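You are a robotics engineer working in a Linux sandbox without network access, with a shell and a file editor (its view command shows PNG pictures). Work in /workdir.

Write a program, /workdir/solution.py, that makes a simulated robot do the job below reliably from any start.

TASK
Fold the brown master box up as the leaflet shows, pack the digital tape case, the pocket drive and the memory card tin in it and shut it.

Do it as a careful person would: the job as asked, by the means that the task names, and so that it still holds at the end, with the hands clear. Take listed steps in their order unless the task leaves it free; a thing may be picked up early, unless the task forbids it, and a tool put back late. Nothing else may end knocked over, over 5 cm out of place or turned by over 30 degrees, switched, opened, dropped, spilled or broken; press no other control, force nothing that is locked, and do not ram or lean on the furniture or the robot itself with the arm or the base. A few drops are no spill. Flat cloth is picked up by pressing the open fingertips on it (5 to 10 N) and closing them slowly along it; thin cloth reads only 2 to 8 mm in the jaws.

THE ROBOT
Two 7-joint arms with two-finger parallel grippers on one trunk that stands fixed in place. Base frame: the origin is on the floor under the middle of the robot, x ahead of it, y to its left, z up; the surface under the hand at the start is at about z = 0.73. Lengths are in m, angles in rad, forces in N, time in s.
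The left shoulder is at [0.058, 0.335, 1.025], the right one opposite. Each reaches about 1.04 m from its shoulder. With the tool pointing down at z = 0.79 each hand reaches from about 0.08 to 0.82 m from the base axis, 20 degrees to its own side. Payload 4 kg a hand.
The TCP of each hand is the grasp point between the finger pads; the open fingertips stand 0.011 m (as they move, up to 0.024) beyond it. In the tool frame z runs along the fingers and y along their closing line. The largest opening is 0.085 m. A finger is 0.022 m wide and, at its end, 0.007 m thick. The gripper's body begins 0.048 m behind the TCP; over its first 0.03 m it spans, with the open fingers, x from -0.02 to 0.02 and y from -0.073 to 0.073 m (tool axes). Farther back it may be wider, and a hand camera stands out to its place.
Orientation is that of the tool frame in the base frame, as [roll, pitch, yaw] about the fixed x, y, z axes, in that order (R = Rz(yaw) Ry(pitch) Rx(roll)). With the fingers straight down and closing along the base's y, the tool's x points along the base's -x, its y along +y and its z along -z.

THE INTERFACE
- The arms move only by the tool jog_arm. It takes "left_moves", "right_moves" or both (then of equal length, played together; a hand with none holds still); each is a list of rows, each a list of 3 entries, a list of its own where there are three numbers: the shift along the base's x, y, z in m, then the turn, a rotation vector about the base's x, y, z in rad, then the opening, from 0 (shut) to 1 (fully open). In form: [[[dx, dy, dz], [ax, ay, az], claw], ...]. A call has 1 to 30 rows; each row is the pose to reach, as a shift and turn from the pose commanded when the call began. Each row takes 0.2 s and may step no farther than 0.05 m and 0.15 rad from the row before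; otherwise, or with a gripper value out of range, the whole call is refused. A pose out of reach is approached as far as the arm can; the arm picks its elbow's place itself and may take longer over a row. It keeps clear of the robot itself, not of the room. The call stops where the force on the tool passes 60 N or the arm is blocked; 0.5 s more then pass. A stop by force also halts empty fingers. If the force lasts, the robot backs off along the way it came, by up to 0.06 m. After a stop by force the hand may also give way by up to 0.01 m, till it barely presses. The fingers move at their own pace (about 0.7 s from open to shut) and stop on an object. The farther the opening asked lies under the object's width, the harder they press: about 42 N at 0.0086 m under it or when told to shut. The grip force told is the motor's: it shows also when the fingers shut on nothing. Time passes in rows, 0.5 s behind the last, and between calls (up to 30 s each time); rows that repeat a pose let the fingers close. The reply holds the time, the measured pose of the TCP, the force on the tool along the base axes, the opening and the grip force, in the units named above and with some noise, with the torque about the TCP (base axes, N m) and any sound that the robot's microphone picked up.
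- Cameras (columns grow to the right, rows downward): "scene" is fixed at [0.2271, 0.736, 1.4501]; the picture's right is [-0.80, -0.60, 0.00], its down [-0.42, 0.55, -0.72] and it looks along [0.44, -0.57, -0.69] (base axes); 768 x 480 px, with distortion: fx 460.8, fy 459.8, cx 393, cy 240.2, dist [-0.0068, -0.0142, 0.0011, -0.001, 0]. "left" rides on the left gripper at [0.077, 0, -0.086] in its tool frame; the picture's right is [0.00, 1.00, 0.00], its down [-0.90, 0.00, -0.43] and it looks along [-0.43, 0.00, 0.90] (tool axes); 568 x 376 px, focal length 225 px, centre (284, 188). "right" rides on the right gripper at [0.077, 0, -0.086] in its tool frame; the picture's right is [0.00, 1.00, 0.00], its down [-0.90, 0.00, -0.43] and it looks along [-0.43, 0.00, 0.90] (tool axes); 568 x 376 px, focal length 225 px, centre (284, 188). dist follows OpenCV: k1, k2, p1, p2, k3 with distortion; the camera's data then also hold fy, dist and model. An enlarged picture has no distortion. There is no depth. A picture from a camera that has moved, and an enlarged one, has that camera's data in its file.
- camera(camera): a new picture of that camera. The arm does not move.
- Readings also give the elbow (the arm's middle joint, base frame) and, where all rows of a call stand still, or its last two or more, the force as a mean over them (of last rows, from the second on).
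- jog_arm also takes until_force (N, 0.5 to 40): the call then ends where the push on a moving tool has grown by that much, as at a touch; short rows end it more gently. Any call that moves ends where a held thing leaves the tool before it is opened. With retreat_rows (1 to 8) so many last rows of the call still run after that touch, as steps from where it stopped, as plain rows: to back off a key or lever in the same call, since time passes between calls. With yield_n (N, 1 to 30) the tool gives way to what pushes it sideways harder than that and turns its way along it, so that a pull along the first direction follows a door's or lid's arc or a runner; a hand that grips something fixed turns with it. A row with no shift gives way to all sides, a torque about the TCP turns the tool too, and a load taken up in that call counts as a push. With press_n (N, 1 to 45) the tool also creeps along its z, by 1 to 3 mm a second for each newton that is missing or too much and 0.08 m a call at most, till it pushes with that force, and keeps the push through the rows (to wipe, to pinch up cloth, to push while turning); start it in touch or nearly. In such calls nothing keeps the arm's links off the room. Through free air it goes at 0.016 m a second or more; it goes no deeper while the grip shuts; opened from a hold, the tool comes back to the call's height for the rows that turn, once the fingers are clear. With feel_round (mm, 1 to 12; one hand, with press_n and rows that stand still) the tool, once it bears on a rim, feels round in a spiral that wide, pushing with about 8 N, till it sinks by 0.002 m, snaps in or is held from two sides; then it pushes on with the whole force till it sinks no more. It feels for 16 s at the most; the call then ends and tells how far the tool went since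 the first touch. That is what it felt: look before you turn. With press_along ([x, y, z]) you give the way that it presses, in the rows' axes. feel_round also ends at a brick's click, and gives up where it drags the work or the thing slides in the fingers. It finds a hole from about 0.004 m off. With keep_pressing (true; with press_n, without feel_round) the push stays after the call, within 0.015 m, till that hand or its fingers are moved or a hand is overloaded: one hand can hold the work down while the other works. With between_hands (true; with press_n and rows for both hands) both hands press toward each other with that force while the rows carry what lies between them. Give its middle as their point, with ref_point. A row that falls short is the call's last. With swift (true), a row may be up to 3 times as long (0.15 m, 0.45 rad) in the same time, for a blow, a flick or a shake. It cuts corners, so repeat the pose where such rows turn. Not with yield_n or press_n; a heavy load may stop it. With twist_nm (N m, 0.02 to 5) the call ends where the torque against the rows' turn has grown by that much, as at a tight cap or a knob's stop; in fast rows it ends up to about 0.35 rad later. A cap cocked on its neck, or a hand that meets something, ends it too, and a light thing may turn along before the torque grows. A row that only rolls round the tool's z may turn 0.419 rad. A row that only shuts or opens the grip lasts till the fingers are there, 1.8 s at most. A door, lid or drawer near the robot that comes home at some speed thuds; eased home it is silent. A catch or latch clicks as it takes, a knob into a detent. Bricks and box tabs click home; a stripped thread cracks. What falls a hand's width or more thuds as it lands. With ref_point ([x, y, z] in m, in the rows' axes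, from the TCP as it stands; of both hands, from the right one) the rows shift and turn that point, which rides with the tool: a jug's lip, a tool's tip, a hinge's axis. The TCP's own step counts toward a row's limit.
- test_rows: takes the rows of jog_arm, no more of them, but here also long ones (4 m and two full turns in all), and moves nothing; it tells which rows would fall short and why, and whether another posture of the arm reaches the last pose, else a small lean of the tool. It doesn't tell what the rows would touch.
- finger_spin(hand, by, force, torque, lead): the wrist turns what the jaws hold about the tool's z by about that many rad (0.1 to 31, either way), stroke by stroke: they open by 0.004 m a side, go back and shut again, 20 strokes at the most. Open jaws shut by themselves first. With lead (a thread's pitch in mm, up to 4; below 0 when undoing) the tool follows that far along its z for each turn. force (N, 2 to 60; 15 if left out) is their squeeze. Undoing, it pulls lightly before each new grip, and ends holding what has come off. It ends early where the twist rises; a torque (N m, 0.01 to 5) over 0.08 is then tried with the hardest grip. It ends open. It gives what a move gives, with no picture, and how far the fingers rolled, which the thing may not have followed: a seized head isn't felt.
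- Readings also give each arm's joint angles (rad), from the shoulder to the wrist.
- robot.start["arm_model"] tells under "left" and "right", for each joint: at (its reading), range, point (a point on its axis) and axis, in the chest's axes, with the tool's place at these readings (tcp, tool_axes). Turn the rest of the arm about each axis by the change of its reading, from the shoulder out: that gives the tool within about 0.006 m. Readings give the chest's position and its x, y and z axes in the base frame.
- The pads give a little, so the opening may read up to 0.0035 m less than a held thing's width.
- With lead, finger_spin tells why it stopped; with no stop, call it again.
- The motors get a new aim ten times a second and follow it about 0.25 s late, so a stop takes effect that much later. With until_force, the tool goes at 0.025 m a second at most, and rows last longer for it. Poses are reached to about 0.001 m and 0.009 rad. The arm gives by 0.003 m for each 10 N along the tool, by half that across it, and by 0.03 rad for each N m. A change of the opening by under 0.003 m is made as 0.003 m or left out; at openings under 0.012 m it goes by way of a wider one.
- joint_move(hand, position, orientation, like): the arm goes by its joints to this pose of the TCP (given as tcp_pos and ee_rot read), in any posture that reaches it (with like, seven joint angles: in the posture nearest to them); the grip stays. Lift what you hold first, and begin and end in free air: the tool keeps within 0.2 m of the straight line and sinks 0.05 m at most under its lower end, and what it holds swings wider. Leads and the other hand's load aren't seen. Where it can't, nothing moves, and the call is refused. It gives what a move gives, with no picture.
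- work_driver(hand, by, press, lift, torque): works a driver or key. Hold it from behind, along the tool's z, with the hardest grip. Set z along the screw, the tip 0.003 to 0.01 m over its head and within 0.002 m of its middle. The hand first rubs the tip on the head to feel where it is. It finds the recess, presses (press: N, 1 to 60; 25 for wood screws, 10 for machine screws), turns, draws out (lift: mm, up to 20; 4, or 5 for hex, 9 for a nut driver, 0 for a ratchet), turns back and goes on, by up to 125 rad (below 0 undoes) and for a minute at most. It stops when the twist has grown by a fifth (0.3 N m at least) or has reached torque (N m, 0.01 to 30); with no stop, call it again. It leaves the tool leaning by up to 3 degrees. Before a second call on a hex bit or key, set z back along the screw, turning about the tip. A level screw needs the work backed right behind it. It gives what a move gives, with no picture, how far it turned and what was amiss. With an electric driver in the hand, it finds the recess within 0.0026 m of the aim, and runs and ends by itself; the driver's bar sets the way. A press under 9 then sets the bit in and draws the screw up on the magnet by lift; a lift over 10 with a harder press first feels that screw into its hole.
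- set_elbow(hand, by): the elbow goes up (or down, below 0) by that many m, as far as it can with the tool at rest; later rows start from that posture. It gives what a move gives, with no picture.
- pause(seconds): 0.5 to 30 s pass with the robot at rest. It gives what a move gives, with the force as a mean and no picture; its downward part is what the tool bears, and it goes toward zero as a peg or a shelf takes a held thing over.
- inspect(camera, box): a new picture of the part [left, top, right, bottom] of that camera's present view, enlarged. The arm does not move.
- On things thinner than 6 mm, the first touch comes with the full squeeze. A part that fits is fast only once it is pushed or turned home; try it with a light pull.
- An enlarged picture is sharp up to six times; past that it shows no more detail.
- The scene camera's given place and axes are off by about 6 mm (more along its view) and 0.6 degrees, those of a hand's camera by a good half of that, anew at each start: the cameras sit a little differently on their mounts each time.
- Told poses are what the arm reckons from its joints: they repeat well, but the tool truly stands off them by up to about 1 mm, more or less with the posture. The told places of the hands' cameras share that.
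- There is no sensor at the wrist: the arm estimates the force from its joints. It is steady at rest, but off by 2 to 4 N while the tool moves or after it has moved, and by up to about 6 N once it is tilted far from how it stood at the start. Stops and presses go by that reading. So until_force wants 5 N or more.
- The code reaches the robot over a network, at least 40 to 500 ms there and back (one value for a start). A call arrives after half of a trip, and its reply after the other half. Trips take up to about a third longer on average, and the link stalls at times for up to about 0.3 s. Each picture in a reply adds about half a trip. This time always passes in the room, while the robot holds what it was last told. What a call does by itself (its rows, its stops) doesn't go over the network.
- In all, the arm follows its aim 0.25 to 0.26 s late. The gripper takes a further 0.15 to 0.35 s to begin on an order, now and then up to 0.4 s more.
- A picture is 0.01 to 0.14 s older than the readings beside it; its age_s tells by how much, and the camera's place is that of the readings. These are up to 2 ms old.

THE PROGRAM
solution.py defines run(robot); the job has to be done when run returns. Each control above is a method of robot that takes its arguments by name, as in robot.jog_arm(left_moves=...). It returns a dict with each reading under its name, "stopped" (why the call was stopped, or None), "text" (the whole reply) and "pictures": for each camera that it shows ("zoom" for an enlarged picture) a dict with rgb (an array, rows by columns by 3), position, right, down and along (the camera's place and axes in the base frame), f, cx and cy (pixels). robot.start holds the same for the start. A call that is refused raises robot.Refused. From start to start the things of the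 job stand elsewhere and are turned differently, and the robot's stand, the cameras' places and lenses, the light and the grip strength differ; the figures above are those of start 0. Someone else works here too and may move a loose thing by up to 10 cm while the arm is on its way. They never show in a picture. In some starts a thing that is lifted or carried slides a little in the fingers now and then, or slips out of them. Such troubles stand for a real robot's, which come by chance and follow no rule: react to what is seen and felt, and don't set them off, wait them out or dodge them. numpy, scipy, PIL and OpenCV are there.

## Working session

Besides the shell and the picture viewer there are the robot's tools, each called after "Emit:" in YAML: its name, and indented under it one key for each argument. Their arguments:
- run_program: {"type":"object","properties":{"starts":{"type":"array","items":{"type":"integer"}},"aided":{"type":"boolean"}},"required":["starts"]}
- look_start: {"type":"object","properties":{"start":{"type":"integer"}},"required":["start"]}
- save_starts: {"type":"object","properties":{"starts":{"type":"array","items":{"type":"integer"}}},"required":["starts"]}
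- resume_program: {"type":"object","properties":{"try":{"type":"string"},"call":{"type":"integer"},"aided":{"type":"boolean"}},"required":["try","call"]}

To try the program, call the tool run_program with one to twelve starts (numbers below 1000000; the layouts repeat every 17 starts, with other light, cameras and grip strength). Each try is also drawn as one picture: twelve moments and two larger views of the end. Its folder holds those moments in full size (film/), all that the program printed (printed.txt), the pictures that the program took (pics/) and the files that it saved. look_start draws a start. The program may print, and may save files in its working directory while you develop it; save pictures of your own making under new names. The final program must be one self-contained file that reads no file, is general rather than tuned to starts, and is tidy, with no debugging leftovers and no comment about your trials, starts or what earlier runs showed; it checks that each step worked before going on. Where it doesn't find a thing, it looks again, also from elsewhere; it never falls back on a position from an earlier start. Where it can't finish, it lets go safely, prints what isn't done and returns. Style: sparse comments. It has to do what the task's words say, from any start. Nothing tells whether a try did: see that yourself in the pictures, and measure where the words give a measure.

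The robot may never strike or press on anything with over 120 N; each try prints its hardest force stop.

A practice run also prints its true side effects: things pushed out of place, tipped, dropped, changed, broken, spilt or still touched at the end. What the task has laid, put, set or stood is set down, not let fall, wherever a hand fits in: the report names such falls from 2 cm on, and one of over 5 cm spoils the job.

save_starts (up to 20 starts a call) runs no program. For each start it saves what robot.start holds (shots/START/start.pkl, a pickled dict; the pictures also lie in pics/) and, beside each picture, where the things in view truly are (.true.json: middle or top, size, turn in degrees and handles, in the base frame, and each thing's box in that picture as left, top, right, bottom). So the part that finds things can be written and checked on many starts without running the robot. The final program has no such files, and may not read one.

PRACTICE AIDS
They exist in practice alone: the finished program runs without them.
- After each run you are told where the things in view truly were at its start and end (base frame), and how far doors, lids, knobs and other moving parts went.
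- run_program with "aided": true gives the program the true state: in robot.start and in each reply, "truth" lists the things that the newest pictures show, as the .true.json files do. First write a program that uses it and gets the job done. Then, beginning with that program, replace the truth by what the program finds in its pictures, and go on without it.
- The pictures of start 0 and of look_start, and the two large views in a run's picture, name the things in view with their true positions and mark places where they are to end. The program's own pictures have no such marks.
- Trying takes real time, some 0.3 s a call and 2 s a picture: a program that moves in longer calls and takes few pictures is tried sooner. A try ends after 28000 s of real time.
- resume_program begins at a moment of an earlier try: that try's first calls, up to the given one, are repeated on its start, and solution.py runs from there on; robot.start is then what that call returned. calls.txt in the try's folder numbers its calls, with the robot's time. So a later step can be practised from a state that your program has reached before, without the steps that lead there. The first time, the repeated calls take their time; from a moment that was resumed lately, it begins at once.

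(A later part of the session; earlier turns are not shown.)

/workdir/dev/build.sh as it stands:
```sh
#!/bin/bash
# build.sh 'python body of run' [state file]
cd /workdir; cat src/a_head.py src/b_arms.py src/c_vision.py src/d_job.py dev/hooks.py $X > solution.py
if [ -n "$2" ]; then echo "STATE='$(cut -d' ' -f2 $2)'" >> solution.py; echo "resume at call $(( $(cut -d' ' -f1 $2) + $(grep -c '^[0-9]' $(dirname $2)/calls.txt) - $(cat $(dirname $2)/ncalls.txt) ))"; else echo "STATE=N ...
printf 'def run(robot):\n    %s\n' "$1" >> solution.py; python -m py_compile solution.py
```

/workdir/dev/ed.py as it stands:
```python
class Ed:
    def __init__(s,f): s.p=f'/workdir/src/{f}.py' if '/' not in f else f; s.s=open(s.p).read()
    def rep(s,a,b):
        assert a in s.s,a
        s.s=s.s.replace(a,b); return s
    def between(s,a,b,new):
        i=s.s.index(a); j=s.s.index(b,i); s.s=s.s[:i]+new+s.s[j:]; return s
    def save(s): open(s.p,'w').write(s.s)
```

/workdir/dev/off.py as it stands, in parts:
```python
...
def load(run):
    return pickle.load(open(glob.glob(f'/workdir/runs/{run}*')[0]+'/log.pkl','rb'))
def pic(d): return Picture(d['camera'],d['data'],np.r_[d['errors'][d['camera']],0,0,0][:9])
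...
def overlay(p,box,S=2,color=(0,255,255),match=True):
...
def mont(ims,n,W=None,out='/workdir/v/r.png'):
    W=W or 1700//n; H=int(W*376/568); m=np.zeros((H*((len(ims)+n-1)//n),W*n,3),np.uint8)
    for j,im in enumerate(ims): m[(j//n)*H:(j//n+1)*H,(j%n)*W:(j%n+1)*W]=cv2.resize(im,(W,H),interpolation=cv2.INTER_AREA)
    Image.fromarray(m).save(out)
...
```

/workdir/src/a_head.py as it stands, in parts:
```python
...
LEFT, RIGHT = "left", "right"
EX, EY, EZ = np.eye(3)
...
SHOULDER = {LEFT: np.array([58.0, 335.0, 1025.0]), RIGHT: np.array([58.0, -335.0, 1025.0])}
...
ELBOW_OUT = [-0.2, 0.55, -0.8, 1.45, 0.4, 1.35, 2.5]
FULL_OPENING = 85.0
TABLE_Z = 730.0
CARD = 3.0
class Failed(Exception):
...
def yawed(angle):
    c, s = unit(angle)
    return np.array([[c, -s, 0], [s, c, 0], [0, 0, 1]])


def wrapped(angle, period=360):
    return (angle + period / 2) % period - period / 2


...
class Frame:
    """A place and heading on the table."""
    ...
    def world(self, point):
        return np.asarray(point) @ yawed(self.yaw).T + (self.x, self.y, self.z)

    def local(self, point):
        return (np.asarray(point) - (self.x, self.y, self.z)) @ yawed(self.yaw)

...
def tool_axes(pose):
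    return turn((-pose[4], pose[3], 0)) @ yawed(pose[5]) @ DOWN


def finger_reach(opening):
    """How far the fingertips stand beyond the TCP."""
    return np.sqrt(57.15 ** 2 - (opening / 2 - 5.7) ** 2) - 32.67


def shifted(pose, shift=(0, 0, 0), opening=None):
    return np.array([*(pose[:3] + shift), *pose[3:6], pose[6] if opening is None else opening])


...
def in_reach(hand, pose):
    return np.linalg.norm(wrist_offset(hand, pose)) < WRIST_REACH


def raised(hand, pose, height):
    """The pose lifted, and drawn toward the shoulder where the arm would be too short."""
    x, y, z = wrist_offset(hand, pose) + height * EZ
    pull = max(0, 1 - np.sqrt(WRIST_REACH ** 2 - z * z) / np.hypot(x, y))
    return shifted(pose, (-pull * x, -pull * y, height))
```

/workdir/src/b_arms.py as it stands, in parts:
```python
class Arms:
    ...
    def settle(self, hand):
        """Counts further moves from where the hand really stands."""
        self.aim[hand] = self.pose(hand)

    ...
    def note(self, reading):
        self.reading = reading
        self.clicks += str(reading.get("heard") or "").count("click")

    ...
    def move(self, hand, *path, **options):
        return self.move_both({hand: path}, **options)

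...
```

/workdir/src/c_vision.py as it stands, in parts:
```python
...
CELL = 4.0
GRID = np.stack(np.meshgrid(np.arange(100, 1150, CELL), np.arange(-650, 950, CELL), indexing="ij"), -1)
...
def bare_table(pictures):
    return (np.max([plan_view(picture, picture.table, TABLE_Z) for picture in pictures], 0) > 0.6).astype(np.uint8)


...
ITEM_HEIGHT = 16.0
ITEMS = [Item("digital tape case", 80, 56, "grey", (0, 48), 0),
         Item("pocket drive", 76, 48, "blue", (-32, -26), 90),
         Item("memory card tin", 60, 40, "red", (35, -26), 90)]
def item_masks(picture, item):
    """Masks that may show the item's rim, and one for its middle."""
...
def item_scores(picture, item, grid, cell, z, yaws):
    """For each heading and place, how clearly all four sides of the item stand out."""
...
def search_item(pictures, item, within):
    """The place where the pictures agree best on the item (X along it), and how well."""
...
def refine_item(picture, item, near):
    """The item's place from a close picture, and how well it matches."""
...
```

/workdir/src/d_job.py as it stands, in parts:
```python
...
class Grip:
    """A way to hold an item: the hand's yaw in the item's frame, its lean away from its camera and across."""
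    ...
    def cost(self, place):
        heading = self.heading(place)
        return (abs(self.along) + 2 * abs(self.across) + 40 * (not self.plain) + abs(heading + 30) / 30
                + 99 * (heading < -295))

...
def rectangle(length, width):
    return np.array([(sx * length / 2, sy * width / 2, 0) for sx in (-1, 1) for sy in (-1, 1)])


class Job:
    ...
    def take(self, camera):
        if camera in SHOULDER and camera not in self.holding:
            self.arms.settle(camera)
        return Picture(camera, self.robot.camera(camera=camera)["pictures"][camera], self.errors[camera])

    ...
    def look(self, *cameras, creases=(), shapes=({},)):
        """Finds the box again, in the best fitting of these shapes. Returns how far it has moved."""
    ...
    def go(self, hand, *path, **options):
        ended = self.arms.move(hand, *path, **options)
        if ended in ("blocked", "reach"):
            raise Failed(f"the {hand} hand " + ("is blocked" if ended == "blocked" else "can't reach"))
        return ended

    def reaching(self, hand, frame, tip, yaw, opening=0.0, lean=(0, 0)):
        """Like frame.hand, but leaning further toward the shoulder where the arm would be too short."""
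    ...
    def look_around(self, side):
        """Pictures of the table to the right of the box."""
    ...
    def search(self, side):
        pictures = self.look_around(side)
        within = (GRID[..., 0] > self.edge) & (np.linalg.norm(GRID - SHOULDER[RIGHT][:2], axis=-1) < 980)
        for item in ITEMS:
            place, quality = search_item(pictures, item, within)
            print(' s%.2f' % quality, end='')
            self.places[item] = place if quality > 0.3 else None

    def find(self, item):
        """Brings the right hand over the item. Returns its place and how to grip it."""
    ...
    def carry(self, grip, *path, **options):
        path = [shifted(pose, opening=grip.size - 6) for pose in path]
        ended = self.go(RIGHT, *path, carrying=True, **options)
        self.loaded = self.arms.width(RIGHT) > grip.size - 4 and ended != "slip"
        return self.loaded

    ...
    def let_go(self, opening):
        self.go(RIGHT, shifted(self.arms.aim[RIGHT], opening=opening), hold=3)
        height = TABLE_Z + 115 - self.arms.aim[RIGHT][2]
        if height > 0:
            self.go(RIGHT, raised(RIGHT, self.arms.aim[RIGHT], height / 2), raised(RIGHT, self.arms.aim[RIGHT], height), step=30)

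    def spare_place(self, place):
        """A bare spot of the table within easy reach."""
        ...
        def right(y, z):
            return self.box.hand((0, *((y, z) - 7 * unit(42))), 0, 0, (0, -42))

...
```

```bash
cd /workdir; python - <<'E'
import sys; sys.path.insert(0,'dev')
from ed import Ed
e=Ed('d_job')
e.between('class Grip:','    def heading','''class Grip:
    """A way to hold an item: the hand's yaw in the item's frame, its lean away from its camera and across, and
    how much wider than the item it opens."""

    def __init__(self, item, yaw, along, across, play):
        self.yaw, self.along, self.across, self.play = yaw, along, across, play
        self.size = item.length if yaw % 180 else item.width
        self.opening = min(self.size + play, FULL_OPENING)
        self.plain = self.size == item.width and along < 10

''')
e.rep('''                + 99 * (heading < -295))
''','''                + 99 * (heading < -295) - self.play)

    def fingertips(self):
        ends = [(x, side * (self.opening / 2 + y), 0) for x in (-11, 0, 11) for y in (0, 5, 10) for side in (-1, 1)]
        return ends @ yawed(self.yaw).T
''')
e.between('    def find(self','    def pick(','''    def find(self, item):
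        """Brings the right hand over the item. Returns its place and how to grip it."""
        for attempt in range(6):
            if not self.places.get(item):
                self.search(attempt % 2)
            place = self.places.pop(item)
            if place is None:
                continue
            grip = self.choose_grip(item, place)
            view = grip.pose(place, FULL_OPENING) if grip else self.reaching(RIGHT, place, (0, 0, 0), -place.yaw, 85)
            self.go(RIGHT, raised(RIGHT, view, 105), hold=1)
            picture = self.take(RIGHT)
            for other, near in (self.places | {item: place}).items():
                if near and place.distance(near) < 130:
                    seen, quality = refine_item(picture, other, near)
                    if other is item: print('  %s q%.2f' % (item.name[:4], quality), end='')
                    if quality > 0.45:
                        self.places[other] = seen
            seen = self.places.get(item)
            if seen and place.distance(seen) < 25 and abs(seen.yaw - place.yaw) < 15:
                return seen, self.choose_grip(item, seen)
        raise Failed(f"the {item.name} isn't to be seen")

    def choose_grip(self, item, place):
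        def clears_walls(grip):
            corners = self.box.local(place.world(rectangle(40, grip.opening + 63) @ yawed(grip.yaw).T))
            return (corners[:, :2] > (-95, -79)).all() and (corners[:, :2] < (95, 84)).all()

        def crowded(grip):
            tips = place.world(grip.fingertips())
            return any((np.abs(near.local(tips)[:, :2]) < (other.length / 2, other.width / 2)).all(1).any()
                       for other, near in self.places.items() if near and other is not item)

        grips = [Grip(item, yaw, along, across, play) for yaw in (0, 90, 180, 270)
                 for along in range(-9, 37, 3) for across in (0, -3, 3, -6, 6) for play in (20, 10)]
        grips.sort(key=lambda grip: grip.cost(place) + 100 * crowded(grip))
        boxed = (np.abs(self.box.local(place.world((0, 0, 0)))[:2]) < 95).all()
        return next((grip for grip in grips if (not boxed or clears_walls(grip))
                     and in_reach(RIGHT, shifted(grip.pose(place, grip.opening), 30 * EZ))), None)

''')
e.between('    def put(self','    def let_go','''    def off_centre(self, item, place, pose):
        """How far the held item lies off the middle of the fingers, which at pose would have it at place."""
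        x, y, z = place.world((0, 0, 0)) + self.arms.aim[RIGHT][:3] - pose[:3]
        seen, quality = refine_item(self.take(RIGHT), item, Frame(x, y, place.yaw, z - 4))
        forward, sideways, _ = (seen.x - x, seen.y - y, 0) @ yawed(pose[5])
        print(' o%.0f,%.0f q%.2f' % (forward, sideways, quality), end='')
        believed = quality > 0.2 and abs(sideways) < 6 and 8 < abs(forward) < 45
        return yawed(pose[5]) @ (forward * believed, 0, 0)

    def put(self, item, grip, target):
        """Sets the held item down at target(), which may follow the box. Returns that place, or None if it slips."""
        def low():
            place, options = target(), []
            for half in (0, 180):
                turned = Frame(place.x, place.y, place.yaw + half, place.z)
                for extra in range(0, 31, 2):
                    pose = grip.pose(turned, grip.size, extra)
                    if in_reach(RIGHT, shifted(pose, 50 * EZ)):
                        break
                options.append((grip.cost(turned) + 3 * extra + abs(pose[5] - self.arms.aim[RIGHT][5]) / 30, pose))
            return min(options, key=lambda option: option[0])[1]

        for _ in range(4):
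            if not self.carry(grip, raised(RIGHT, low(), 80), hold=1):
                return None
            if self.look(RIGHT) > 15:
                continue
            pose = shifted(low(), -self.off_centre(item, target(), low()))
            if not (self.carry(grip, raised(RIGHT, pose, 80), hold=1)
                    and self.carry(grip, shifted(pose, 50 * EZ), shifted(pose, 24 * EZ), until_force=12)):
                return None
            if self.arms.aim[RIGHT][2] < pose[2] + 30:
                if not self.carry(grip, shifted(pose, -8 * EZ), until_force=5):
                    return None
                self.loaded = False
                return target()
        raise Failed(f"the {item.name} can't be set down")

''')
e.rep('self.put(grip, slot if','self.put(item, grip, slot if')
e.save()
e=Ed('a_head')
e.rep('''    def hand(self, tip''','''    def distance(self, other):
        return np.hypot(self.x - other.x, self.y - other.y)

    def hand(self, tip''')
e.save()
e=Ed('d_job')
e.rep("moved = np.hypot(box.x - self.box.x, box.y - self.box.y) + 3","moved = box.distance(self.box) + 3")
e.rep("astray = np.hypot(self.box.x - place[0], self.box.y - place[1]) > 35","astray = self.box.distance(Frame(*place, 0)) > 35")
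e.save()
e=Ed('b_arms')
e.rep('''        self.note(self.robot.joint_move(hand=hand, position=place, orientation=[np.pi, 0, np.pi], like=ELBOW_OUT))
        self.aim''','''        try:
            self.note(self.robot.joint_move(hand=hand, position=place, orientation=[np.pi, 0, np.pi], like=ELBOW_OUT))
        except self.robot.Refused as trouble:
            print(f"The {hand} arm keeps its posture: {trouble}")
            return
        self.aim''')
e.save()
E
cat > dev/x3.py <<'E'
def offgrip(job,spy):
    # first pick of each item is off-centre along its length
    pick=job.pick; seen=set(); k=[22,-25,18]
    def p(place,grip):
        if spy.tag not in seen and grip.plain:
            seen.add(spy.tag); x,y,_=place.world((k[int(spy.tag[-1])],0,0)); place=Frame(x,y,place.yaw,place.z)
        return pick(place,grip)
    job.pick=p
E
X=dev/x3.py dev/build.sh 'job,spy=drive(robot,[offgrip]+STEPS[9:12],STATE)' runs/065_start23/state_lower_tray.txt
```

```text
resume at call 273
```

Emit:
resume_program:
  try: "065_start23"
  call: 273
  aided: true

```text
start 23: the program ran to its end; ended at 562 s after 66 calls; force stops 0; side effects: none; picture: runs/066_start23/film.png
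truly, at the start (base frame, m): brown master box middle [0.66, 0.211, 0.731], turned 20.0 degrees; digital tape case middle [0.524, -0.097, 0.747], turned 88.0 degrees; brown master box inside top [0.66, 0.213, 0.733], turned 20.0 degrees; pocket drive middle [0.612, -0.1, 0.747], turned 88.0 degrees; memory card tin middle [0.7, -0.103, 0.747], turned 88.0 degrees; brown master box left back ear middle [0.506, 0.275, 0.731], turned to 0.0 degrees (shut 90.0, open 0.0); brown master box back wall middle [0.622, 0.318, 0.731], turned to -0.0 degrees (shut 90.0, open 0.0); brown master box left side middle [0.545, 0.169, 0.731], turned to 0.0 degrees (shut 90.0, open 0.0); brown master box left lid wing middle [0.478, 0.384, 0.731], turned to 0.0 degrees (shut 90.0, open 0.0); brown master box lid middle [0.585, 0.419, 0.731], turned to 0.0 degrees (shut 90.0, open 0.0); brown master box right back ear middle [0.738, 0.359, 0.731], turned to 0.0 degrees (shut 90.0, open 0.0); brown master box right lid wing middle [0.689, 0.461, 0.731], turned to 0.0 degrees (shut 90.0, open 0.0); brown master box right side middle [0.776, 0.253, 0.731], turned to 0.0 degrees (shut 90.0, open 0.0); brown master box left front ear middle [0.583, 0.063, 0.731], turned to -0.0 degrees (shut 90.0, open 0.0); brown master box front wall middle [0.699, 0.105, 0.731], turned to -0.0 degrees (shut 90.0, open 0.0); brown master box lid flap middle [0.549, 0.516, 0.731], turned to 0.0 degrees (shut 90.0, open 0.0)
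truly, at the end (base frame, m): brown master box middle [0.544, 0.092, 0.731], turned -1.0 degrees; digital tape case middle [0.546, 0.143, 0.741], turned -180.0 degrees; brown master box inside top [0.544, 0.094, 0.733], turned -1.0 degrees; pocket drive middle [0.512, 0.07, 0.741], turned 90.0 degrees; memory card tin middle [0.579, 0.061, 0.741], turned 89.0 degrees; brown master box wall top middle [0.544, 0.009, 0.785], turned to 85.0 degrees (shut 90.0, open 0.0); brown master box inner wall middle [0.544, 0.013, 0.759], turned to 94.2 degrees (shut 90.0, open 0.0); brown master box right side middle [0.641, 0.091, 0.758], turned to 89.1 degrees (shut 90.0, open 0.0); brown master box right front ear middle [0.611, 0.008, 0.758], turned to 89.6 degrees (shut 90.0, open 0.0); brown master box front wall middle [0.544, 0.005, 0.758], turned to 89.5 degrees (shut 90.0, open 0.0); brown master box right back ear middle [0.613, 0.178, 0.758], turned to 84.2 degrees (shut 90.0, open 0.0); brown master box left side middle [0.448, 0.093, 0.758], turned to 89.2 degrees (shut 90.0, open 0.0); brown master box back wall middle [0.545, 0.201, 0.746], turned to 32.7 degrees (shut 90.0, open 0.0); brown master box left back ear middle [0.478, 0.179, 0.758], turned to 84.3 degrees (shut 90.0, open 0.0); brown master box lid flap middle [0.547, 0.365, 0.867], turned to 52.6 degrees (shut 90.0, open 0.0); masters board middle [0.613, -0.1, 0.734], turned 88.0 degrees
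truly, parts that move: brown master box left back ear turns from 90 (shut) to 0 (open) degrees: 0 at the start, -17.2 to 143.2 on the way, 84.3 at the end; brown master box back wall turns from 90 (shut) to 0 (open) degrees: -0 at the start, -1.1 to 85.5 on the way, 32.7 at the end; brown master box left side turns from 90 (shut) to 0 (open) degrees: 0 at the start, 0 to 142.4 on the way, 89.2 at the end; brown master box left lid wing turns from 90 (shut) to 0 (open) degrees: 0 at the start, -0.2 to 153.2 on the way, 90.1 at the end; brown master box lid turns from 90 (shut) to 0 (open) degrees: 0 at the start, -1.1 to 0.2 on the way, -1.1 at the end; brown master box right back ear turns from 90 (shut) to 0 (open) degrees: 0 at the start, -17.8 to 142.6 on the way, 84.2 at the end; brown master box right lid wing turns from 90 (shut) to 0 (open) degrees: 0 at the start, 0 to 154.8 on the way, 91 at the end; brown master box right side turns from 90 (shut) to 0 (open) degrees: 0 at the start, 0 to 142.7 on the way, 89.1 at the end
 s0.68 s0.72 s0.68  digi q0.73 o-27,1 q0.37  digi q0.82 [9] c25 F2 ;  pock q0.85 o25,0 q0.25  pock q0.88 [10] c45 F3 ;  memo q0.77 o-25,-0 q0.36  memo q0.79 [11] c63 F2 ;END FW=90 WT=85 IW=94 BW=33 LF=53 LS=89 LLW=90 LFE=90 LBE=84 RS=89 RLW=91 RFE=90 RBE=84
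```

```bash
cd /workdir; cat >> dev/x3.py <<'E'
def dropper(spots):
  def f(job,spy):
    carry=job.carry; seen=set()
    def c(grip,*path,**o):
        if spy.tag not in seen and grip.plain and o.get('hold')==1:
            seen.add(spy.tag); p=path[0].copy(); s=spots[int(spy.tag[-1])]
            if s:
                p[:2]=job.box.world((*s[:2],0))[:2]; p[5]+=s[2]
                carry(grip,p,hold=1); job.arms.move(RIGHT,shifted(job.arms.aim[RIGHT],opening=grip.size+8),hold=4); print(' DROP',end='')
        return carry(grip,*path,**o)
    job.carry=c
    find=job.find
    def fi(item):
        r=find(item); t=spy.T[item.name]; e=job.box.local(np.array(t['centre'])*1e3)
        print(' true',np.round(e).astype(int),'%.0f'%t['yaw'],'seen',np.round(job.box.local((r[0].x,r[0].y,0))[:2]).astype(int),'%.0f'%r[0].yaw,r[1] and (r[1].yaw,r[1].along,r[1].play),end=''); return r
    job.find=fi
  return f
E
X=dev/x3.py dev/build.sh 'job,spy=drive(robot,[dropper([(-20,-65,20),(10,-95,0),(-10,-20,30)])]+STEPS[9:13],STATE)' runs/065_start23/state_lower_tray.txt
```

```text
resume at call 273
```

Emit:
resume_program:
  try: "065_start23"
  call: 273
  aided: true

```text
start 23: the program ran to its end; ended at 972 s after 230 calls; force stops 0; side effects: mb tape was dropped, not set down; digital tape case was let fall 8 cm into its place; picture: runs/067_start23/film.png
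truly, at the start (base frame, m): brown master box middle [0.66, 0.211, 0.731], turned 20.0 degrees; digital tape case middle [0.524, -0.097, 0.747], turned 88.0 degrees; brown master box inside top [0.66, 0.213, 0.733], turned 20.0 degrees; pocket drive middle [0.612, -0.1, 0.747], turned 88.0 degrees; memory card tin middle [0.7, -0.103, 0.747], turned 88.0 degrees; brown master box left back ear middle [0.506, 0.275, 0.731], turned to 0.0 degrees (shut 90.0, open 0.0); brown master box back wall middle [0.622, 0.318, 0.731], turned to -0.0 degrees (shut 90.0, open 0.0); brown master box left side middle [0.545, 0.169, 0.731], turned to 0.0 degrees (shut 90.0, open 0.0); brown master box left lid wing middle [0.478, 0.384, 0.731], turned to 0.0 degrees (shut 90.0, open 0.0); brown master box lid middle [0.585, 0.419, 0.731], turned to 0.0 degrees (shut 90.0, open 0.0); brown master box right back ear middle [0.738, 0.359, 0.731], turned to 0.0 degrees (shut 90.0, open 0.0); brown master box right lid wing middle [0.689, 0.461, 0.731], turned to 0.0 degrees (shut 90.0, open 0.0); brown master box right side middle [0.776, 0.253, 0.731], turned to 0.0 degrees (shut 90.0, open 0.0); brown master box left front ear middle [0.583, 0.063, 0.731], turned to -0.0 degrees (shut 90.0, open 0.0); brown master box front wall middle [0.699, 0.105, 0.731], turned to -0.0 degrees (shut 90.0, open 0.0); brown master box lid flap middle [0.549, 0.516, 0.731], turned to 0.0 degrees (shut 90.0, open 0.0)
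truly, at the end (base frame, m): brown master box middle [0.544, 0.092, 0.731], turned 0.0 degrees; digital tape case middle [0.498, 0.081, 0.741], turned -161.0 degrees; brown master box inside top [0.544, 0.094, 0.733], turned 0.0 degrees; pocket drive middle [0.612, -0.1, 0.747], turned 88.0 degrees; memory card tin middle [0.7, -0.103, 0.747], turned 88.0 degrees; brown master box lid flap middle [0.546, 0.364, 0.868], turned to 52.6 degrees (shut 90.0, open 0.0); brown master box lid middle [0.545, 0.293, 0.803], turned to -1.2 degrees (shut 90.0, open 0.0); brown master box left lid wing middle [0.453, 0.286, 0.822], turned to 90.1 degrees (shut 90.0, open 0.0); brown master box right lid wing middle [0.637, 0.284, 0.822], turned to 91.0 degrees (shut 90.0, open 0.0); brown master box wall top middle [0.543, 0.008, 0.785], turned to 85.0 degrees (shut 90.0, open 0.0); masters board middle [0.612, -0.1, 0.734], turned 88.0 degrees; brown master box front wall middle [0.543, 0.005, 0.758], turned to 89.5 degrees (shut 90.0, open 0.0); brown master box inner wall middle [0.543, 0.012, 0.759], turned to 94.2 degrees (shut 90.0, open 0.0); brown master box right front ear middle [0.611, 0.008, 0.758], turned to 89.6 degrees (shut 90.0, open 0.0); brown master box back wall middle [0.545, 0.201, 0.746], turned to 32.8 degrees (shut 90.0, open 0.0); brown master box left back ear middle [0.477, 0.179, 0.758], turned to 84.3 degrees (shut 90.0, open 0.0)
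truly, parts that move: brown master box left back ear turns from 90 (shut) to 0 (open) degrees: 0 at the start, 0 to 84.3 on the way, 84.3 at the end; brown master box back wall turns from 90 (shut) to 0 (open) degrees: -0 at the start, -0 to 32.8 on the way, 32.8 at the end; brown master box left side turns from 90 (shut) to 0 (open) degrees: 0 at the start, 0 to 89.2 on the way, 89.2 at the end; brown master box left lid wing turns from 90 (shut) to 0 (open) degrees: 0 at the start, 0 to 90.1 on the way, 90.1 at the end; brown master box lid turns from 90 (shut) to 0 (open) degrees: 0 at the start, -1.2 to 0 on the way, -1.2 at the end; brown master box right back ear turns from 90 (shut) to 0 (open) degrees: 0 at the start, 0 to 84.2 on the way, 84.2 at the end; brown master box right lid wing turns from 90 (shut) to 0 (open) degrees: 0 at the start, 0 to 91 on the way, 91 at the end; brown master box right side turns from 90 (shut) to 0 (open) degrees: 0 at the start, 0 to 89.1 on the way, 89.1 at the end
 s0.68 s0.72 s0.69  digi q0.73 true [ -18 -190   17] 88 seen [ -17 -194] -92 (0, 0, 20) DROP  digi q0.13 s0.34 s0.62 s0.55  digi q0.14 s0.28 s0.76 s0.68 s0.34 s0.62 s0.55  digi q0.15 s0.28 s0.74 s0.68 s0.34 s0.61 s0.56  digi q0.17Trouble: the digital tape case isn't to be seen
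 s0.27 s0.72 s0.69 s0.34 s0.61 s0.57  digi q0.01 s0.28 s0.76 s0.68 s0.34 s0.62 s0.55  digi q0.01 s0.28 s0.72 s0.67 s0.35 s0.61 s0.56  digi q0.01Trouble: the digital tape case isn't to be seen
 s0.29 s0.74 s0.68 s0.35 s0.61 s0.57  digi q0.01 s0.26 s0.72 s0.68 s0.34 s0.62 s0.55  digi q0.01 s0.30 s0.74 s0.68  digi q0.28 s0.33 s0.62 s0.56  digi q0.01Trouble: the digital tape case isn't to be seen
 s0.29 s0.71 s0.71 s0.34 s0.62 s0.55  digi q0.14 s0.28 s0.73 s0.68 s0.34 s0.61 s0.56  digi q0.14 s0.28 s0.73 s0.67 s0.34 s0.61 s0.57  digi q0.14Trouble: the digital tape case isn't to be seen
FAILED in pack0 call 223 Failed("the digital tape case isn't to be seen")
[('<lambda>', 1383), ('pack', 1212), ('fi', 1427), ('find', 1116)]
END FW=90 WT=85 IW=94 BW=33 LF=53 LS=89 LLW=90 LFE=90 LBE=84 RS=89 RLW=91 RFE=90 RBE=84
```

```bash
cd /workdir; python - <<'E'
import sys; sys.path.insert(0,'dev')
from ed import Ed
e=Ed('d_job')
e.between('    def look_around','    def find(self','''    def look_around(self, *views):
        """Pictures from above these places and headings."""
        self.go(RIGHT, raised(RIGHT, self.arms.aim[RIGHT], max(0, TABLE_Z + 170 - self.arms.aim[RIGHT][2])))
        pictures = []
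        for x, y, yaw in views:
            self.go(RIGHT, self.reaching(RIGHT, Frame(x, y, 0), (0, 0, 240), yaw, FULL_OPENING), hold=1)
            pictures += [self.take(RIGHT), self.take("scene")]
        return pictures

    def table_views(self, further=False):
        near, far = self.edge + 110, min(self.edge + 270, 660)
        return [(near, -160, 0), (far, -300, -90)] if further else [(near, -60, -90), (far, -130, -90)]

    def search(self, further):
        """Looks for all items, in the box and on the table to its right."""
        x, y = self.box.x, self.box.y
        views = [(x + 30, y - 30, 0), (x, y - 30, -45)] if further else [(x, y - 50, -90), (x - 20, y - 20, -135)]
        pictures = self.look_around(*views, *self.table_views(further))
        within = (GRID[..., 0] > self.edge) & (np.linalg.norm(GRID - SHOULDER[RIGHT][:2], axis=-1) < 980)
        for item in ITEMS:
            place, quality = search_item(pictures[::2] + pictures[-1:], item, within)
            print(' s%.2f' % quality, end='')
            self.places[item] = place if quality > 0.3 else None

''')
e.rep('''            corners = self.box.local(place.world(rectangle(40, grip.opening + 63) @ yawed(grip.yaw).T))
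            return (corners[:, :2] > (-95, -79)).all() and (corners[:, :2] < (95, 84)).all()
''','''            pose = grip.pose(place, grip.opening)
            knuckles = rectangle(40, grip.opening + 63) + (finger_reach(grip.opening) - 50) * EZ
            corners = self.box.local(pose[:3] + knuckles @ tool_axes(pose).T)[:, :2]
            if self.over_tray(place):
                return (corners > (-95, -79)).all() and (corners < (95, 84)).all()
            return (corners < (-101, -90)).all(0).any() or (corners[:, 0] > 101).all()
''')
e.rep('''        boxed = (np.abs(self.box.local(place.world((0, 0, 0)))[:2]) < 95).all()
        return next((grip for grip in grips if (not boxed or clears_walls(grip))
''','''        return next((grip for grip in grips if clears_walls(grip)
''')
e.rep('''    def choose_grip(self''','''    def over_tray(self, place, margin=0):
        return (np.abs(self.box.local(place.world((0, 0, 0)))[:2]) < np.add((96, 86), margin)).all()

    def choose_grip(self''')
e.rep("bare_table(self.look_around(0))","bare_table(self.look_around(*self.table_views()))")
e.between('    def pack(self','    # Step 8','''    def slide_item(self, item, place, goal):
        """Slides and turns an item, with both fingertips on its top."""
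        twist = wrapped(goal.yaw - place.yaw, 180)
        yaw = wrapped(place.yaw + twist / 2, 180) - 90 - twist / 2
        start, end = (self.reaching(RIGHT, Frame(at.x, at.y, 0), (0, 0, CARD + ITEM_HEIGHT), heading, item.length - 40)
                      for at, heading in ((place, yaw), (goal, yaw + twist)))
        self.go(RIGHT, raised(RIGHT, start, 80), shifted(start, 50 * EZ), hold=2)
        self.go(RIGHT, shifted(start, -15 * EZ), until_force=5)
        press = (self.arms.aim[RIGHT][2] - start[2] - 4) * EZ
        self.go(RIGHT, shifted(start, press), shifted(end, press), step=6, hold=1)
        self.arms.settle(RIGHT)
        self.let_go(end[6])
        self.places[item] = Frame(goal.x, goal.y, place.yaw + twist / 2, place.z)

    def pack(self, item):
        def slot():
            return Frame(*self.box.world((*item.slot, 0))[:2], self.box.yaw + item.heading, TABLE_Z + CARD)

        spare, set_down = None, None
        for _ in range(10):
            place, grip = self.find(item)
            corners = self.box.local(place.world(rectangle(item.length, item.width)))[:, :2]
            if set_down and place.distance(slot()) < 10 and (corners > (-86, -74)).all() and (corners < (86, 84)).all():
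                return
            if self.over_tray(place) and not (grip and grip.plain):
                self.slide_item(item, place, slot())
            elif grip is None and self.over_tray(place, 80):
                away = np.array([place.x - self.box.x, place.y - self.box.y]) * 30 / place.distance(self.box)
                self.slide_item(item, place, Frame(*(away + (place.x, place.y)), place.yaw))
            elif grip is None:
                raise Failed(f"the {item.name} can't be reached")
            elif not grip.plain and spare is None:
                spare = self.spare_place(place)
            else:
                set_down = self.pick(place, grip) and self.put(item, grip, slot if grip.plain else lambda: spare)
                self.places[item] = set_down or place
                self.let_go(min(grip.size + 7, FULL_OPENING) if set_down else grip.opening)
        raise Failed(f"the {item.name} doesn't stay in the box")

''')
e.save()
E
X=dev/x3.py dev/build.sh 'job,spy=drive(robot,[dropper([(-20,-65,20),(10,-95,0),(-10,-20,30)])]+STEPS[9:13],STATE)' runs/065_start23/state_lower_tray.txt
```

```text
resume at call 273
```

Emit:
resume_program:
  try: "065_start23"
  call: 273
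  aided: true

```text
start 23: the program ran to its end; ended at 1154 s after 386 calls; force stops 0; side effects: mb tape was dropped, not set down; digital tape case was let fall 8 cm into its place; picture: runs/068_start23/film.png
truly, at the start (base frame, m): brown master box middle [0.66, 0.211, 0.731], turned 20.0 degrees; digital tape case middle [0.524, -0.097, 0.747], turned 88.0 degrees; brown master box inside top [0.66, 0.213, 0.733], turned 20.0 degrees; pocket drive middle [0.612, -0.1, 0.747], turned 88.0 degrees; memory card tin middle [0.7, -0.103, 0.747], turned 88.0 degrees; brown master box left back ear middle [0.506, 0.275, 0.731], turned to 0.0 degrees (shut 90.0, open 0.0); brown master box back wall middle [0.622, 0.318, 0.731], turned to -0.0 degrees (shut 90.0, open 0.0); brown master box left side middle [0.545, 0.169, 0.731], turned to 0.0 degrees (shut 90.0, open 0.0); brown master box left lid wing middle [0.478, 0.384, 0.731], turned to 0.0 degrees (shut 90.0, open 0.0); brown master box lid middle [0.585, 0.419, 0.731], turned to 0.0 degrees (shut 90.0, open 0.0); brown master box right back ear middle [0.738, 0.359, 0.731], turned to 0.0 degrees (shut 90.0, open 0.0); brown master box right lid wing middle [0.689, 0.461, 0.731], turned to 0.0 degrees (shut 90.0, open 0.0); brown master box right side middle [0.776, 0.253, 0.731], turned to 0.0 degrees (shut 90.0, open 0.0); brown master box left front ear middle [0.583, 0.063, 0.731], turned to -0.0 degrees (shut 90.0, open 0.0); brown master box front wall middle [0.699, 0.105, 0.731], turned to -0.0 degrees (shut 90.0, open 0.0); brown master box lid flap middle [0.549, 0.516, 0.731], turned to 0.0 degrees (shut 90.0, open 0.0)
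truly, at the end (base frame, m): brown master box middle [0.543, 0.092, 0.731], turned -1.0 degrees; digital tape case middle [0.495, 0.081, 0.741], turned -163.0 degrees; brown master box inside top [0.543, 0.094, 0.733], turned -1.0 degrees; pocket drive middle [0.612, -0.1, 0.747], turned 88.0 degrees; memory card tin middle [0.7, -0.103, 0.747], turned 88.0 degrees; brown master box lid flap middle [0.546, 0.364, 0.868], turned to 52.6 degrees (shut 90.0, open 0.0); brown master box lid middle [0.545, 0.293, 0.803], turned to -1.2 degrees (shut 90.0, open 0.0); brown master box left lid wing middle [0.453, 0.286, 0.822], turned to 90.1 degrees (shut 90.0, open 0.0); brown master box right lid wing middle [0.637, 0.284, 0.822], turned to 91.0 degrees (shut 90.0, open 0.0); brown master box wall top middle [0.543, 0.008, 0.785], turned to 85.0 degrees (shut 90.0, open 0.0); masters board middle [0.612, -0.1, 0.734], turned 88.0 degrees; brown master box front wall middle [0.543, 0.005, 0.758], turned to 89.5 degrees (shut 90.0, open 0.0); brown master box inner wall middle [0.543, 0.012, 0.759], turned to 94.2 degrees (shut 90.0, open 0.0); brown master box right front ear middle [0.61, 0.008, 0.758], turned to 89.6 degrees (shut 90.0, open 0.0); brown master box back wall middle [0.544, 0.201, 0.746], turned to 32.8 degrees (shut 90.0, open 0.0); brown master box left back ear middle [0.477, 0.179, 0.758], turned to 84.3 degrees (shut 90.0, open 0.0)
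truly, parts that move: brown master box left back ear turns from 90 (shut) to 0 (open) degrees: 0 at the start, 0 to 84.3 on the way, 84.3 at the end; brown master box back wall turns from 90 (shut) to 0 (open) degrees: -0 at the start, -0 to 32.8 on the way, 32.8 at the end; brown master box left side turns from 90 (shut) to 0 (open) degrees: 0 at the start, 0 to 89.2 on the way, 89.2 at the end; brown master box left lid wing turns from 90 (shut) to 0 (open) degrees: 0 at the start, 0 to 90.1 on the way, 90.1 at the end; brown master box lid turns from 90 (shut) to 0 (open) degrees: 0 at the start, -1.2 to 0 on the way, -1.2 at the end; brown master box right back ear turns from 90 (shut) to 0 (open) degrees: 0 at the start, 0 to 84.2 on the way, 84.2 at the end; brown master box right lid wing turns from 90 (shut) to 0 (open) degrees: 0 at the start, 0 to 91 on the way, 91 at the end; brown master box right side turns from 90 (shut) to 0 (open) degrees: 0 at the start, 0 to 89.1 on the way, 89.1 at the end
 s0.71 s0.73 s0.67  digi q0.73 true [ -18 -190   17] 88 seen [ -17 -194] -92 (0, 0, 20) DROP  digi q0.11 s0.52 s0.69 s0.65  digi q0.18 s0.30 s0.72 s0.69  digi q0.28 s0.51 s0.68 s0.65  digi q0.18 s0.31 s0.73 s0.69  digi q0.29 s0.51 s0.69 s0.64  digi q0.15Trouble: the digital tape case isn't to be seen
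 s0.29 s0.73 s0.69 s0.52 s0.68 s0.63  digi q0.16 s0.32 s0.74 s0.68  digi q0.29 s0.50 s0.69 s0.62  digi q0.17 s0.31 s0.73 s0.68  digi q0.28 s0.53 s0.68 s0.63  digi q0.21Trouble: the digital tape case isn't to be seen
 s0.33 s0.74 s0.68  digi q0.29 s0.52 s0.68 s0.63  digi q0.16 s0.29 s0.72 s0.70 s0.51 s0.69 s0.68  digi q0.17 s0.33 s0.73 s0.68  digi q0.28 s0.52 s0.69 s0.65  digi q0.17Trouble: the digital tape case isn't to be seen
 s0.30 s0.73 s0.69 s0.52 s0.68 s0.63  digi q0.18 s0.29 s0.74 s0.68 s0.52 s0.67 s0.64  digi q0.18 s0.31 s0.71 s0.71  digi q0.28 s0.51 s0.69 s0.63  digi q0.15Trouble: the digital tape case isn't to be seen
FAILED in pack0 call 379 Failed("the digital tape case isn't to be seen")
[('<lambda>', 1413), ('pack', 1238), ('fi', 1457), ('find', 1122)]
END FW=90 WT=85 IW=94 BW=33 LF=53 LS=89 LLW=90 LFE=90 LBE=84 RS=89 RLW=91 RFE=90 RBE=84
```

```bash
cd /workdir; cat > dev/t18.py <<'E'
exec(open('/workdir/dev/off.py').read())
L=load(sys.argv[1]); F=[d for d in L if d['fn'][0]=='find']; ims=[]
for d in [F[int(k)] for k in sys.argv[2].split(',')]:
    it=ITEMS[int(d['tag'][4])]; p=pic(d); t=d['truth'].get(it.name); im=overlay(p,None)
    if t:
        c=np.array(t['centre'])*1e3; f,q=refine_item(p,it,Frame(c[0],c[1],t['yaw'],735)); print(d['call'],c,t['yaw'],'->%.0f %.0f %.0f q%.2f'%(f.x,f.y,f.yaw,q))
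    ims.append(im); M=item_masks(p,it); ims.append((np.dstack([M[0],M[-2],M[-1]])*255).astype(np.uint8))
mont(ims,4,W=400)
E
python dev/t18.py 068 2,3
```

```text
42 [495.  81. 741.] -163.0 ->496 82 -164 q0.18
57 [495.  81. 741.] -163.0 ->303 -111 -209 q0.00
```

View /workdir/v/r.png

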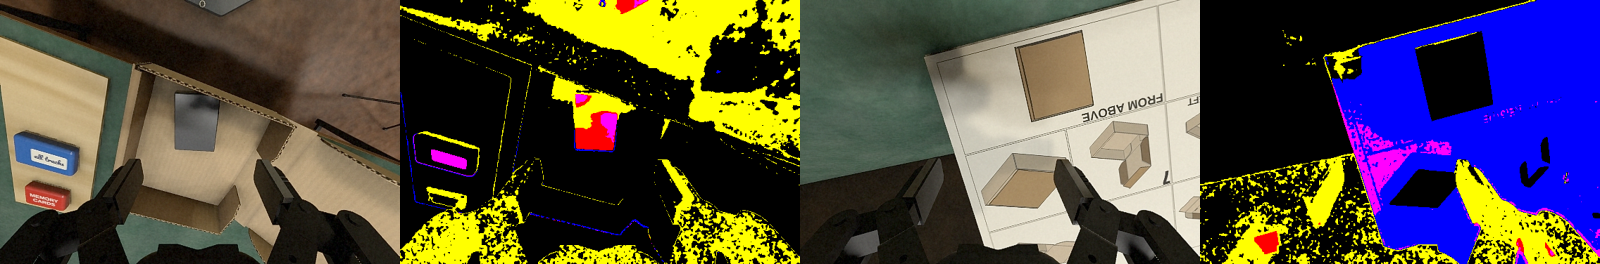

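```bash
cd /workdir; cat > dev/t19.py <<'E'
exec(open('/workdir/dev/off.py').read())
old=item_masks
def variant(w,k):
    def m(p,it):
        M=old(p,it)
        if it.colour=='grey': M[-1]=np.maximum(M[-1],w*M[k])
        return M
    return m
it=ITEMS[0]
for r in sorted(glob.glob('/workdir/runs/0*_start*')):
    if not any(r.split('/')[-1].startswith(a) for a in sys.argv[1:]): continue
    L=pickle.load(open(r+'/log.pkl','rb')); groups=[]; prev=None
    for d in L:
        if d['fn'][:2]==['look_around','search']:
            if prev is None or prev['fn'][:2]!=['look_around','search']: groups.append([])
            groups[-1].append(d)
        prev=d
    for g in groups[:3]:
        T=[d['truth'][it.name] for d in g if it.name in d['truth']]
        if not T or len(g)>8: continue
        c=np.array(T[0]['centre'])*1e3; P=[pic(d) for d in g]; P=P[::2]+P[-1:]; b=g[0]['box']
        within=(GRID[...,0]>b['x']-150)&(np.linalg.norm(GRID-SHOULDER[RIGHT][:2],axis=-1)<980); near=np.linalg.norm(GRID-c[:2],axis=-1)<45
        out=''
        for w,k in ((0,0),(0.5,1),(0.65,1)):
            item_masks=variant(w,k); yaws=np.arange(-90,90,10)
            v=np.array([item_scores(p,it,GRID,CELL,TABLE_Z+5,yaws) for p in P]); v=np.sort(np.array([[cv2.dilate(s,np.ones((5,5)))+s/4 for s in x] for x in v]),0)
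            s=((v[-1]+v[-2])/2.5).max(0)*within; f=s*~near
            out+=' | %.2f %.2f %s'%((s*near).max(),f.max(),GRID[np.unravel_index(f.argmax(),f.shape)].astype(int))
        print(r[-11:],out,flush=True)
E
timeout 560 python dev/t19.py 068 065 058_start1 054_start0 054_start4
```

```text
/054_start0  | 0.66 0.26 [876  62] | 0.66 0.26 [876  62] | 0.66 0.26 [876  62]
/054_start0  | 0.55 0.13 [868 202] | 0.55 0.19 [ 436 -182] | 0.55 0.25 [ 436 -182]
/054_start4  | 0.75 0.35 [916 -10] | 0.75 0.35 [916 -10] | 0.75 0.35 [916 -10]
058_start10  | 0.71 0.13 [ 556 -150] | 0.71 0.14 [ 556 -150] | 0.71 0.17 [384  -6]
058_start11  | 0.69 0.30 [764 -50] | 0.69 0.30 [764 -50] | 0.69 0.30 [764 -50]
058_start12  | 0.66 0.25 [900  -2] | 0.66 0.25 [900  -2] | 0.66 0.25 [900  -2]
058_start13  | 0.68 0.35 [920 -14] | 0.68 0.35 [920 -14] | 0.68 0.35 [920 -14]
058_start14  | 0.67 0.18 [660 -58] | 0.67 0.18 [660 -58] | 0.67 0.20 [ 928 -610]
065_start16  | 0.69 0.13 [ 572 -194] | 0.69 0.14 [ 848 -622] | 0.69 0.17 [ 976 -610]
065_start17  | 0.66 0.28 [880  66] | 0.66 0.28 [880  66] | 0.66 0.28 [880  66]
065_start18  | 0.68 0.16 [948 -34] | 0.68 0.24 [372 -34] | 0.68 0.29 [372 -30]
065_start19  | 0.67 0.40 [ 808 -106] | 0.67 0.40 [ 808 -106] | 0.67 0.40 [ 808 -106]
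065_start23  | 0.69 0.27 [944 -10] | 0.69 0.27 [944 -10] | 0.69 0.27 [944 -10]
065_start27  | 0.71 0.14 [ 556 -142] | 0.71 0.16 [372 -30] | 0.71 0.20 [372 -30]
068_start23  | 0.71 0.33 [944 -10] | 0.71 0.33 [944 -10] | 0.71 0.33 [944 -10]
068_start23  | 0.52 0.26 [940 -10] | 0.52 0.26 [940 -10] | 0.52 0.28 [ 432 -182]
068_start23  | 0.22 0.30 [948 -10] | 0.42 0.30 [948 -10] | 0.53 0.30 [948 -10]
```

```bash
cd /workdir; cat > dev/t20.py <<'E'
exec(open('/workdir/dev/off.py').read())
old=item_masks
def variant(b):
    def m(p,it):
        M=old(p,it); M[-1]=np.maximum(M[-1],M[2]*(p.brightness>b)); return M
    return m
it=ITEMS[0]; R={b:([],[],[]) for b in (9,0.7,0.5,0)}
for r in sorted(glob.glob('/workdir/runs/0*_start*')):
    if not any(r.split('/')[-1].startswith(a) for a in sys.argv[1:]): continue
    L=pickle.load(open(r+'/log.pkl','rb')); F=[d for d in L if d['fn'][0]=='find'][:9]
    for d in F:
        p=pic(d); t=d['truth'].get(it.name); c=np.array(t['centre'])*1e3 if t else None
        g=p.position+p.axes[:,2]*(p.position[2]-735)/-p.axes[2,2]; g=g+0.35*(g-p.position)*(1,1,0)*0
        for b in R:
            item_masks=variant(b)
            if t and np.linalg.norm(c[:2]-g[:2])<40: R[b][2 if '068' in r and c[1]>0 else 0].append(refine_item(p,it,Frame(c[0],c[1],t['yaw'],735))[1])
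            elif not t or np.linalg.norm(c[:2]-g[:2])>170: R[b][1].append(max(refine_item(p,it,Frame(g[0],g[1],y,735))[1] for y in (0,90)))
for b,(T,F,U) in R.items(): print(b,'true',np.round(np.sort(T)[:4]*100),'false',np.round(np.sort(F)[::-1][:6]*100),'upside',np.round(np.array(U)*100))
E
timeout 560 python dev/t20.py 068 065 058_start1
```

```text
9 true [73. 73. 74. 77.] false [36. 36. 34. 29. 28. 22.] upside [18. 18. 15. 16.]
0.7 true [73. 73. 74. 77.] false [36. 36. 36. 31. 30. 28.] upside [73. 73. 73. 73.]
0.5 true [73. 73. 74. 77.] false [36. 36. 36. 31. 30. 28.] upside [73. 73. 73. 73.]
0 true [73. 73. 74. 77.] false [36. 36. 36. 34. 34. 31.] upside [73. 73. 73. 73.]
```

```bash
cd /workdir; python - <<'E'
import sys; sys.path.insert(0,'dev')
from ed import Ed
e=Ed('c_vision')
e.rep('dark, pale]}[item.colour]','dark, greys[2] & (picture.brightness > 0.5)]}[item.colour]')
e.save()
e=Ed('d_job')
e.rep('place if quality > 0.3 else None','place if quality > 0.42 else None')
e.save()
E
sed -i 's/for w,k in ((0,0),(0.5,1),(0.65,1))/for w,k in ((0,0),)/' dev/t19.py; timeout 560 python dev/t19.py 068 065 054_start0 054_start4 | awk '{printf "%s/%s ", $3,$4}'
X=dev/x3.py dev/build.sh 'job,spy=drive(robot,[dropper([(-20,-65,20),(10,-95,0),(-10,-20,30)])]+STEPS[9:13],STATE)' runs/065_start23/state_lower_tray.txt
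```

```text
0.66/0.26 0.55/0.13 0.75/0.35 0.69/0.14 0.66/0.28 0.68/0.16 0.67/0.40 0.69/0.27 0.71/0.15 0.71/0.33 0.52/0.26 0.53/0.30 resume at call 273
```

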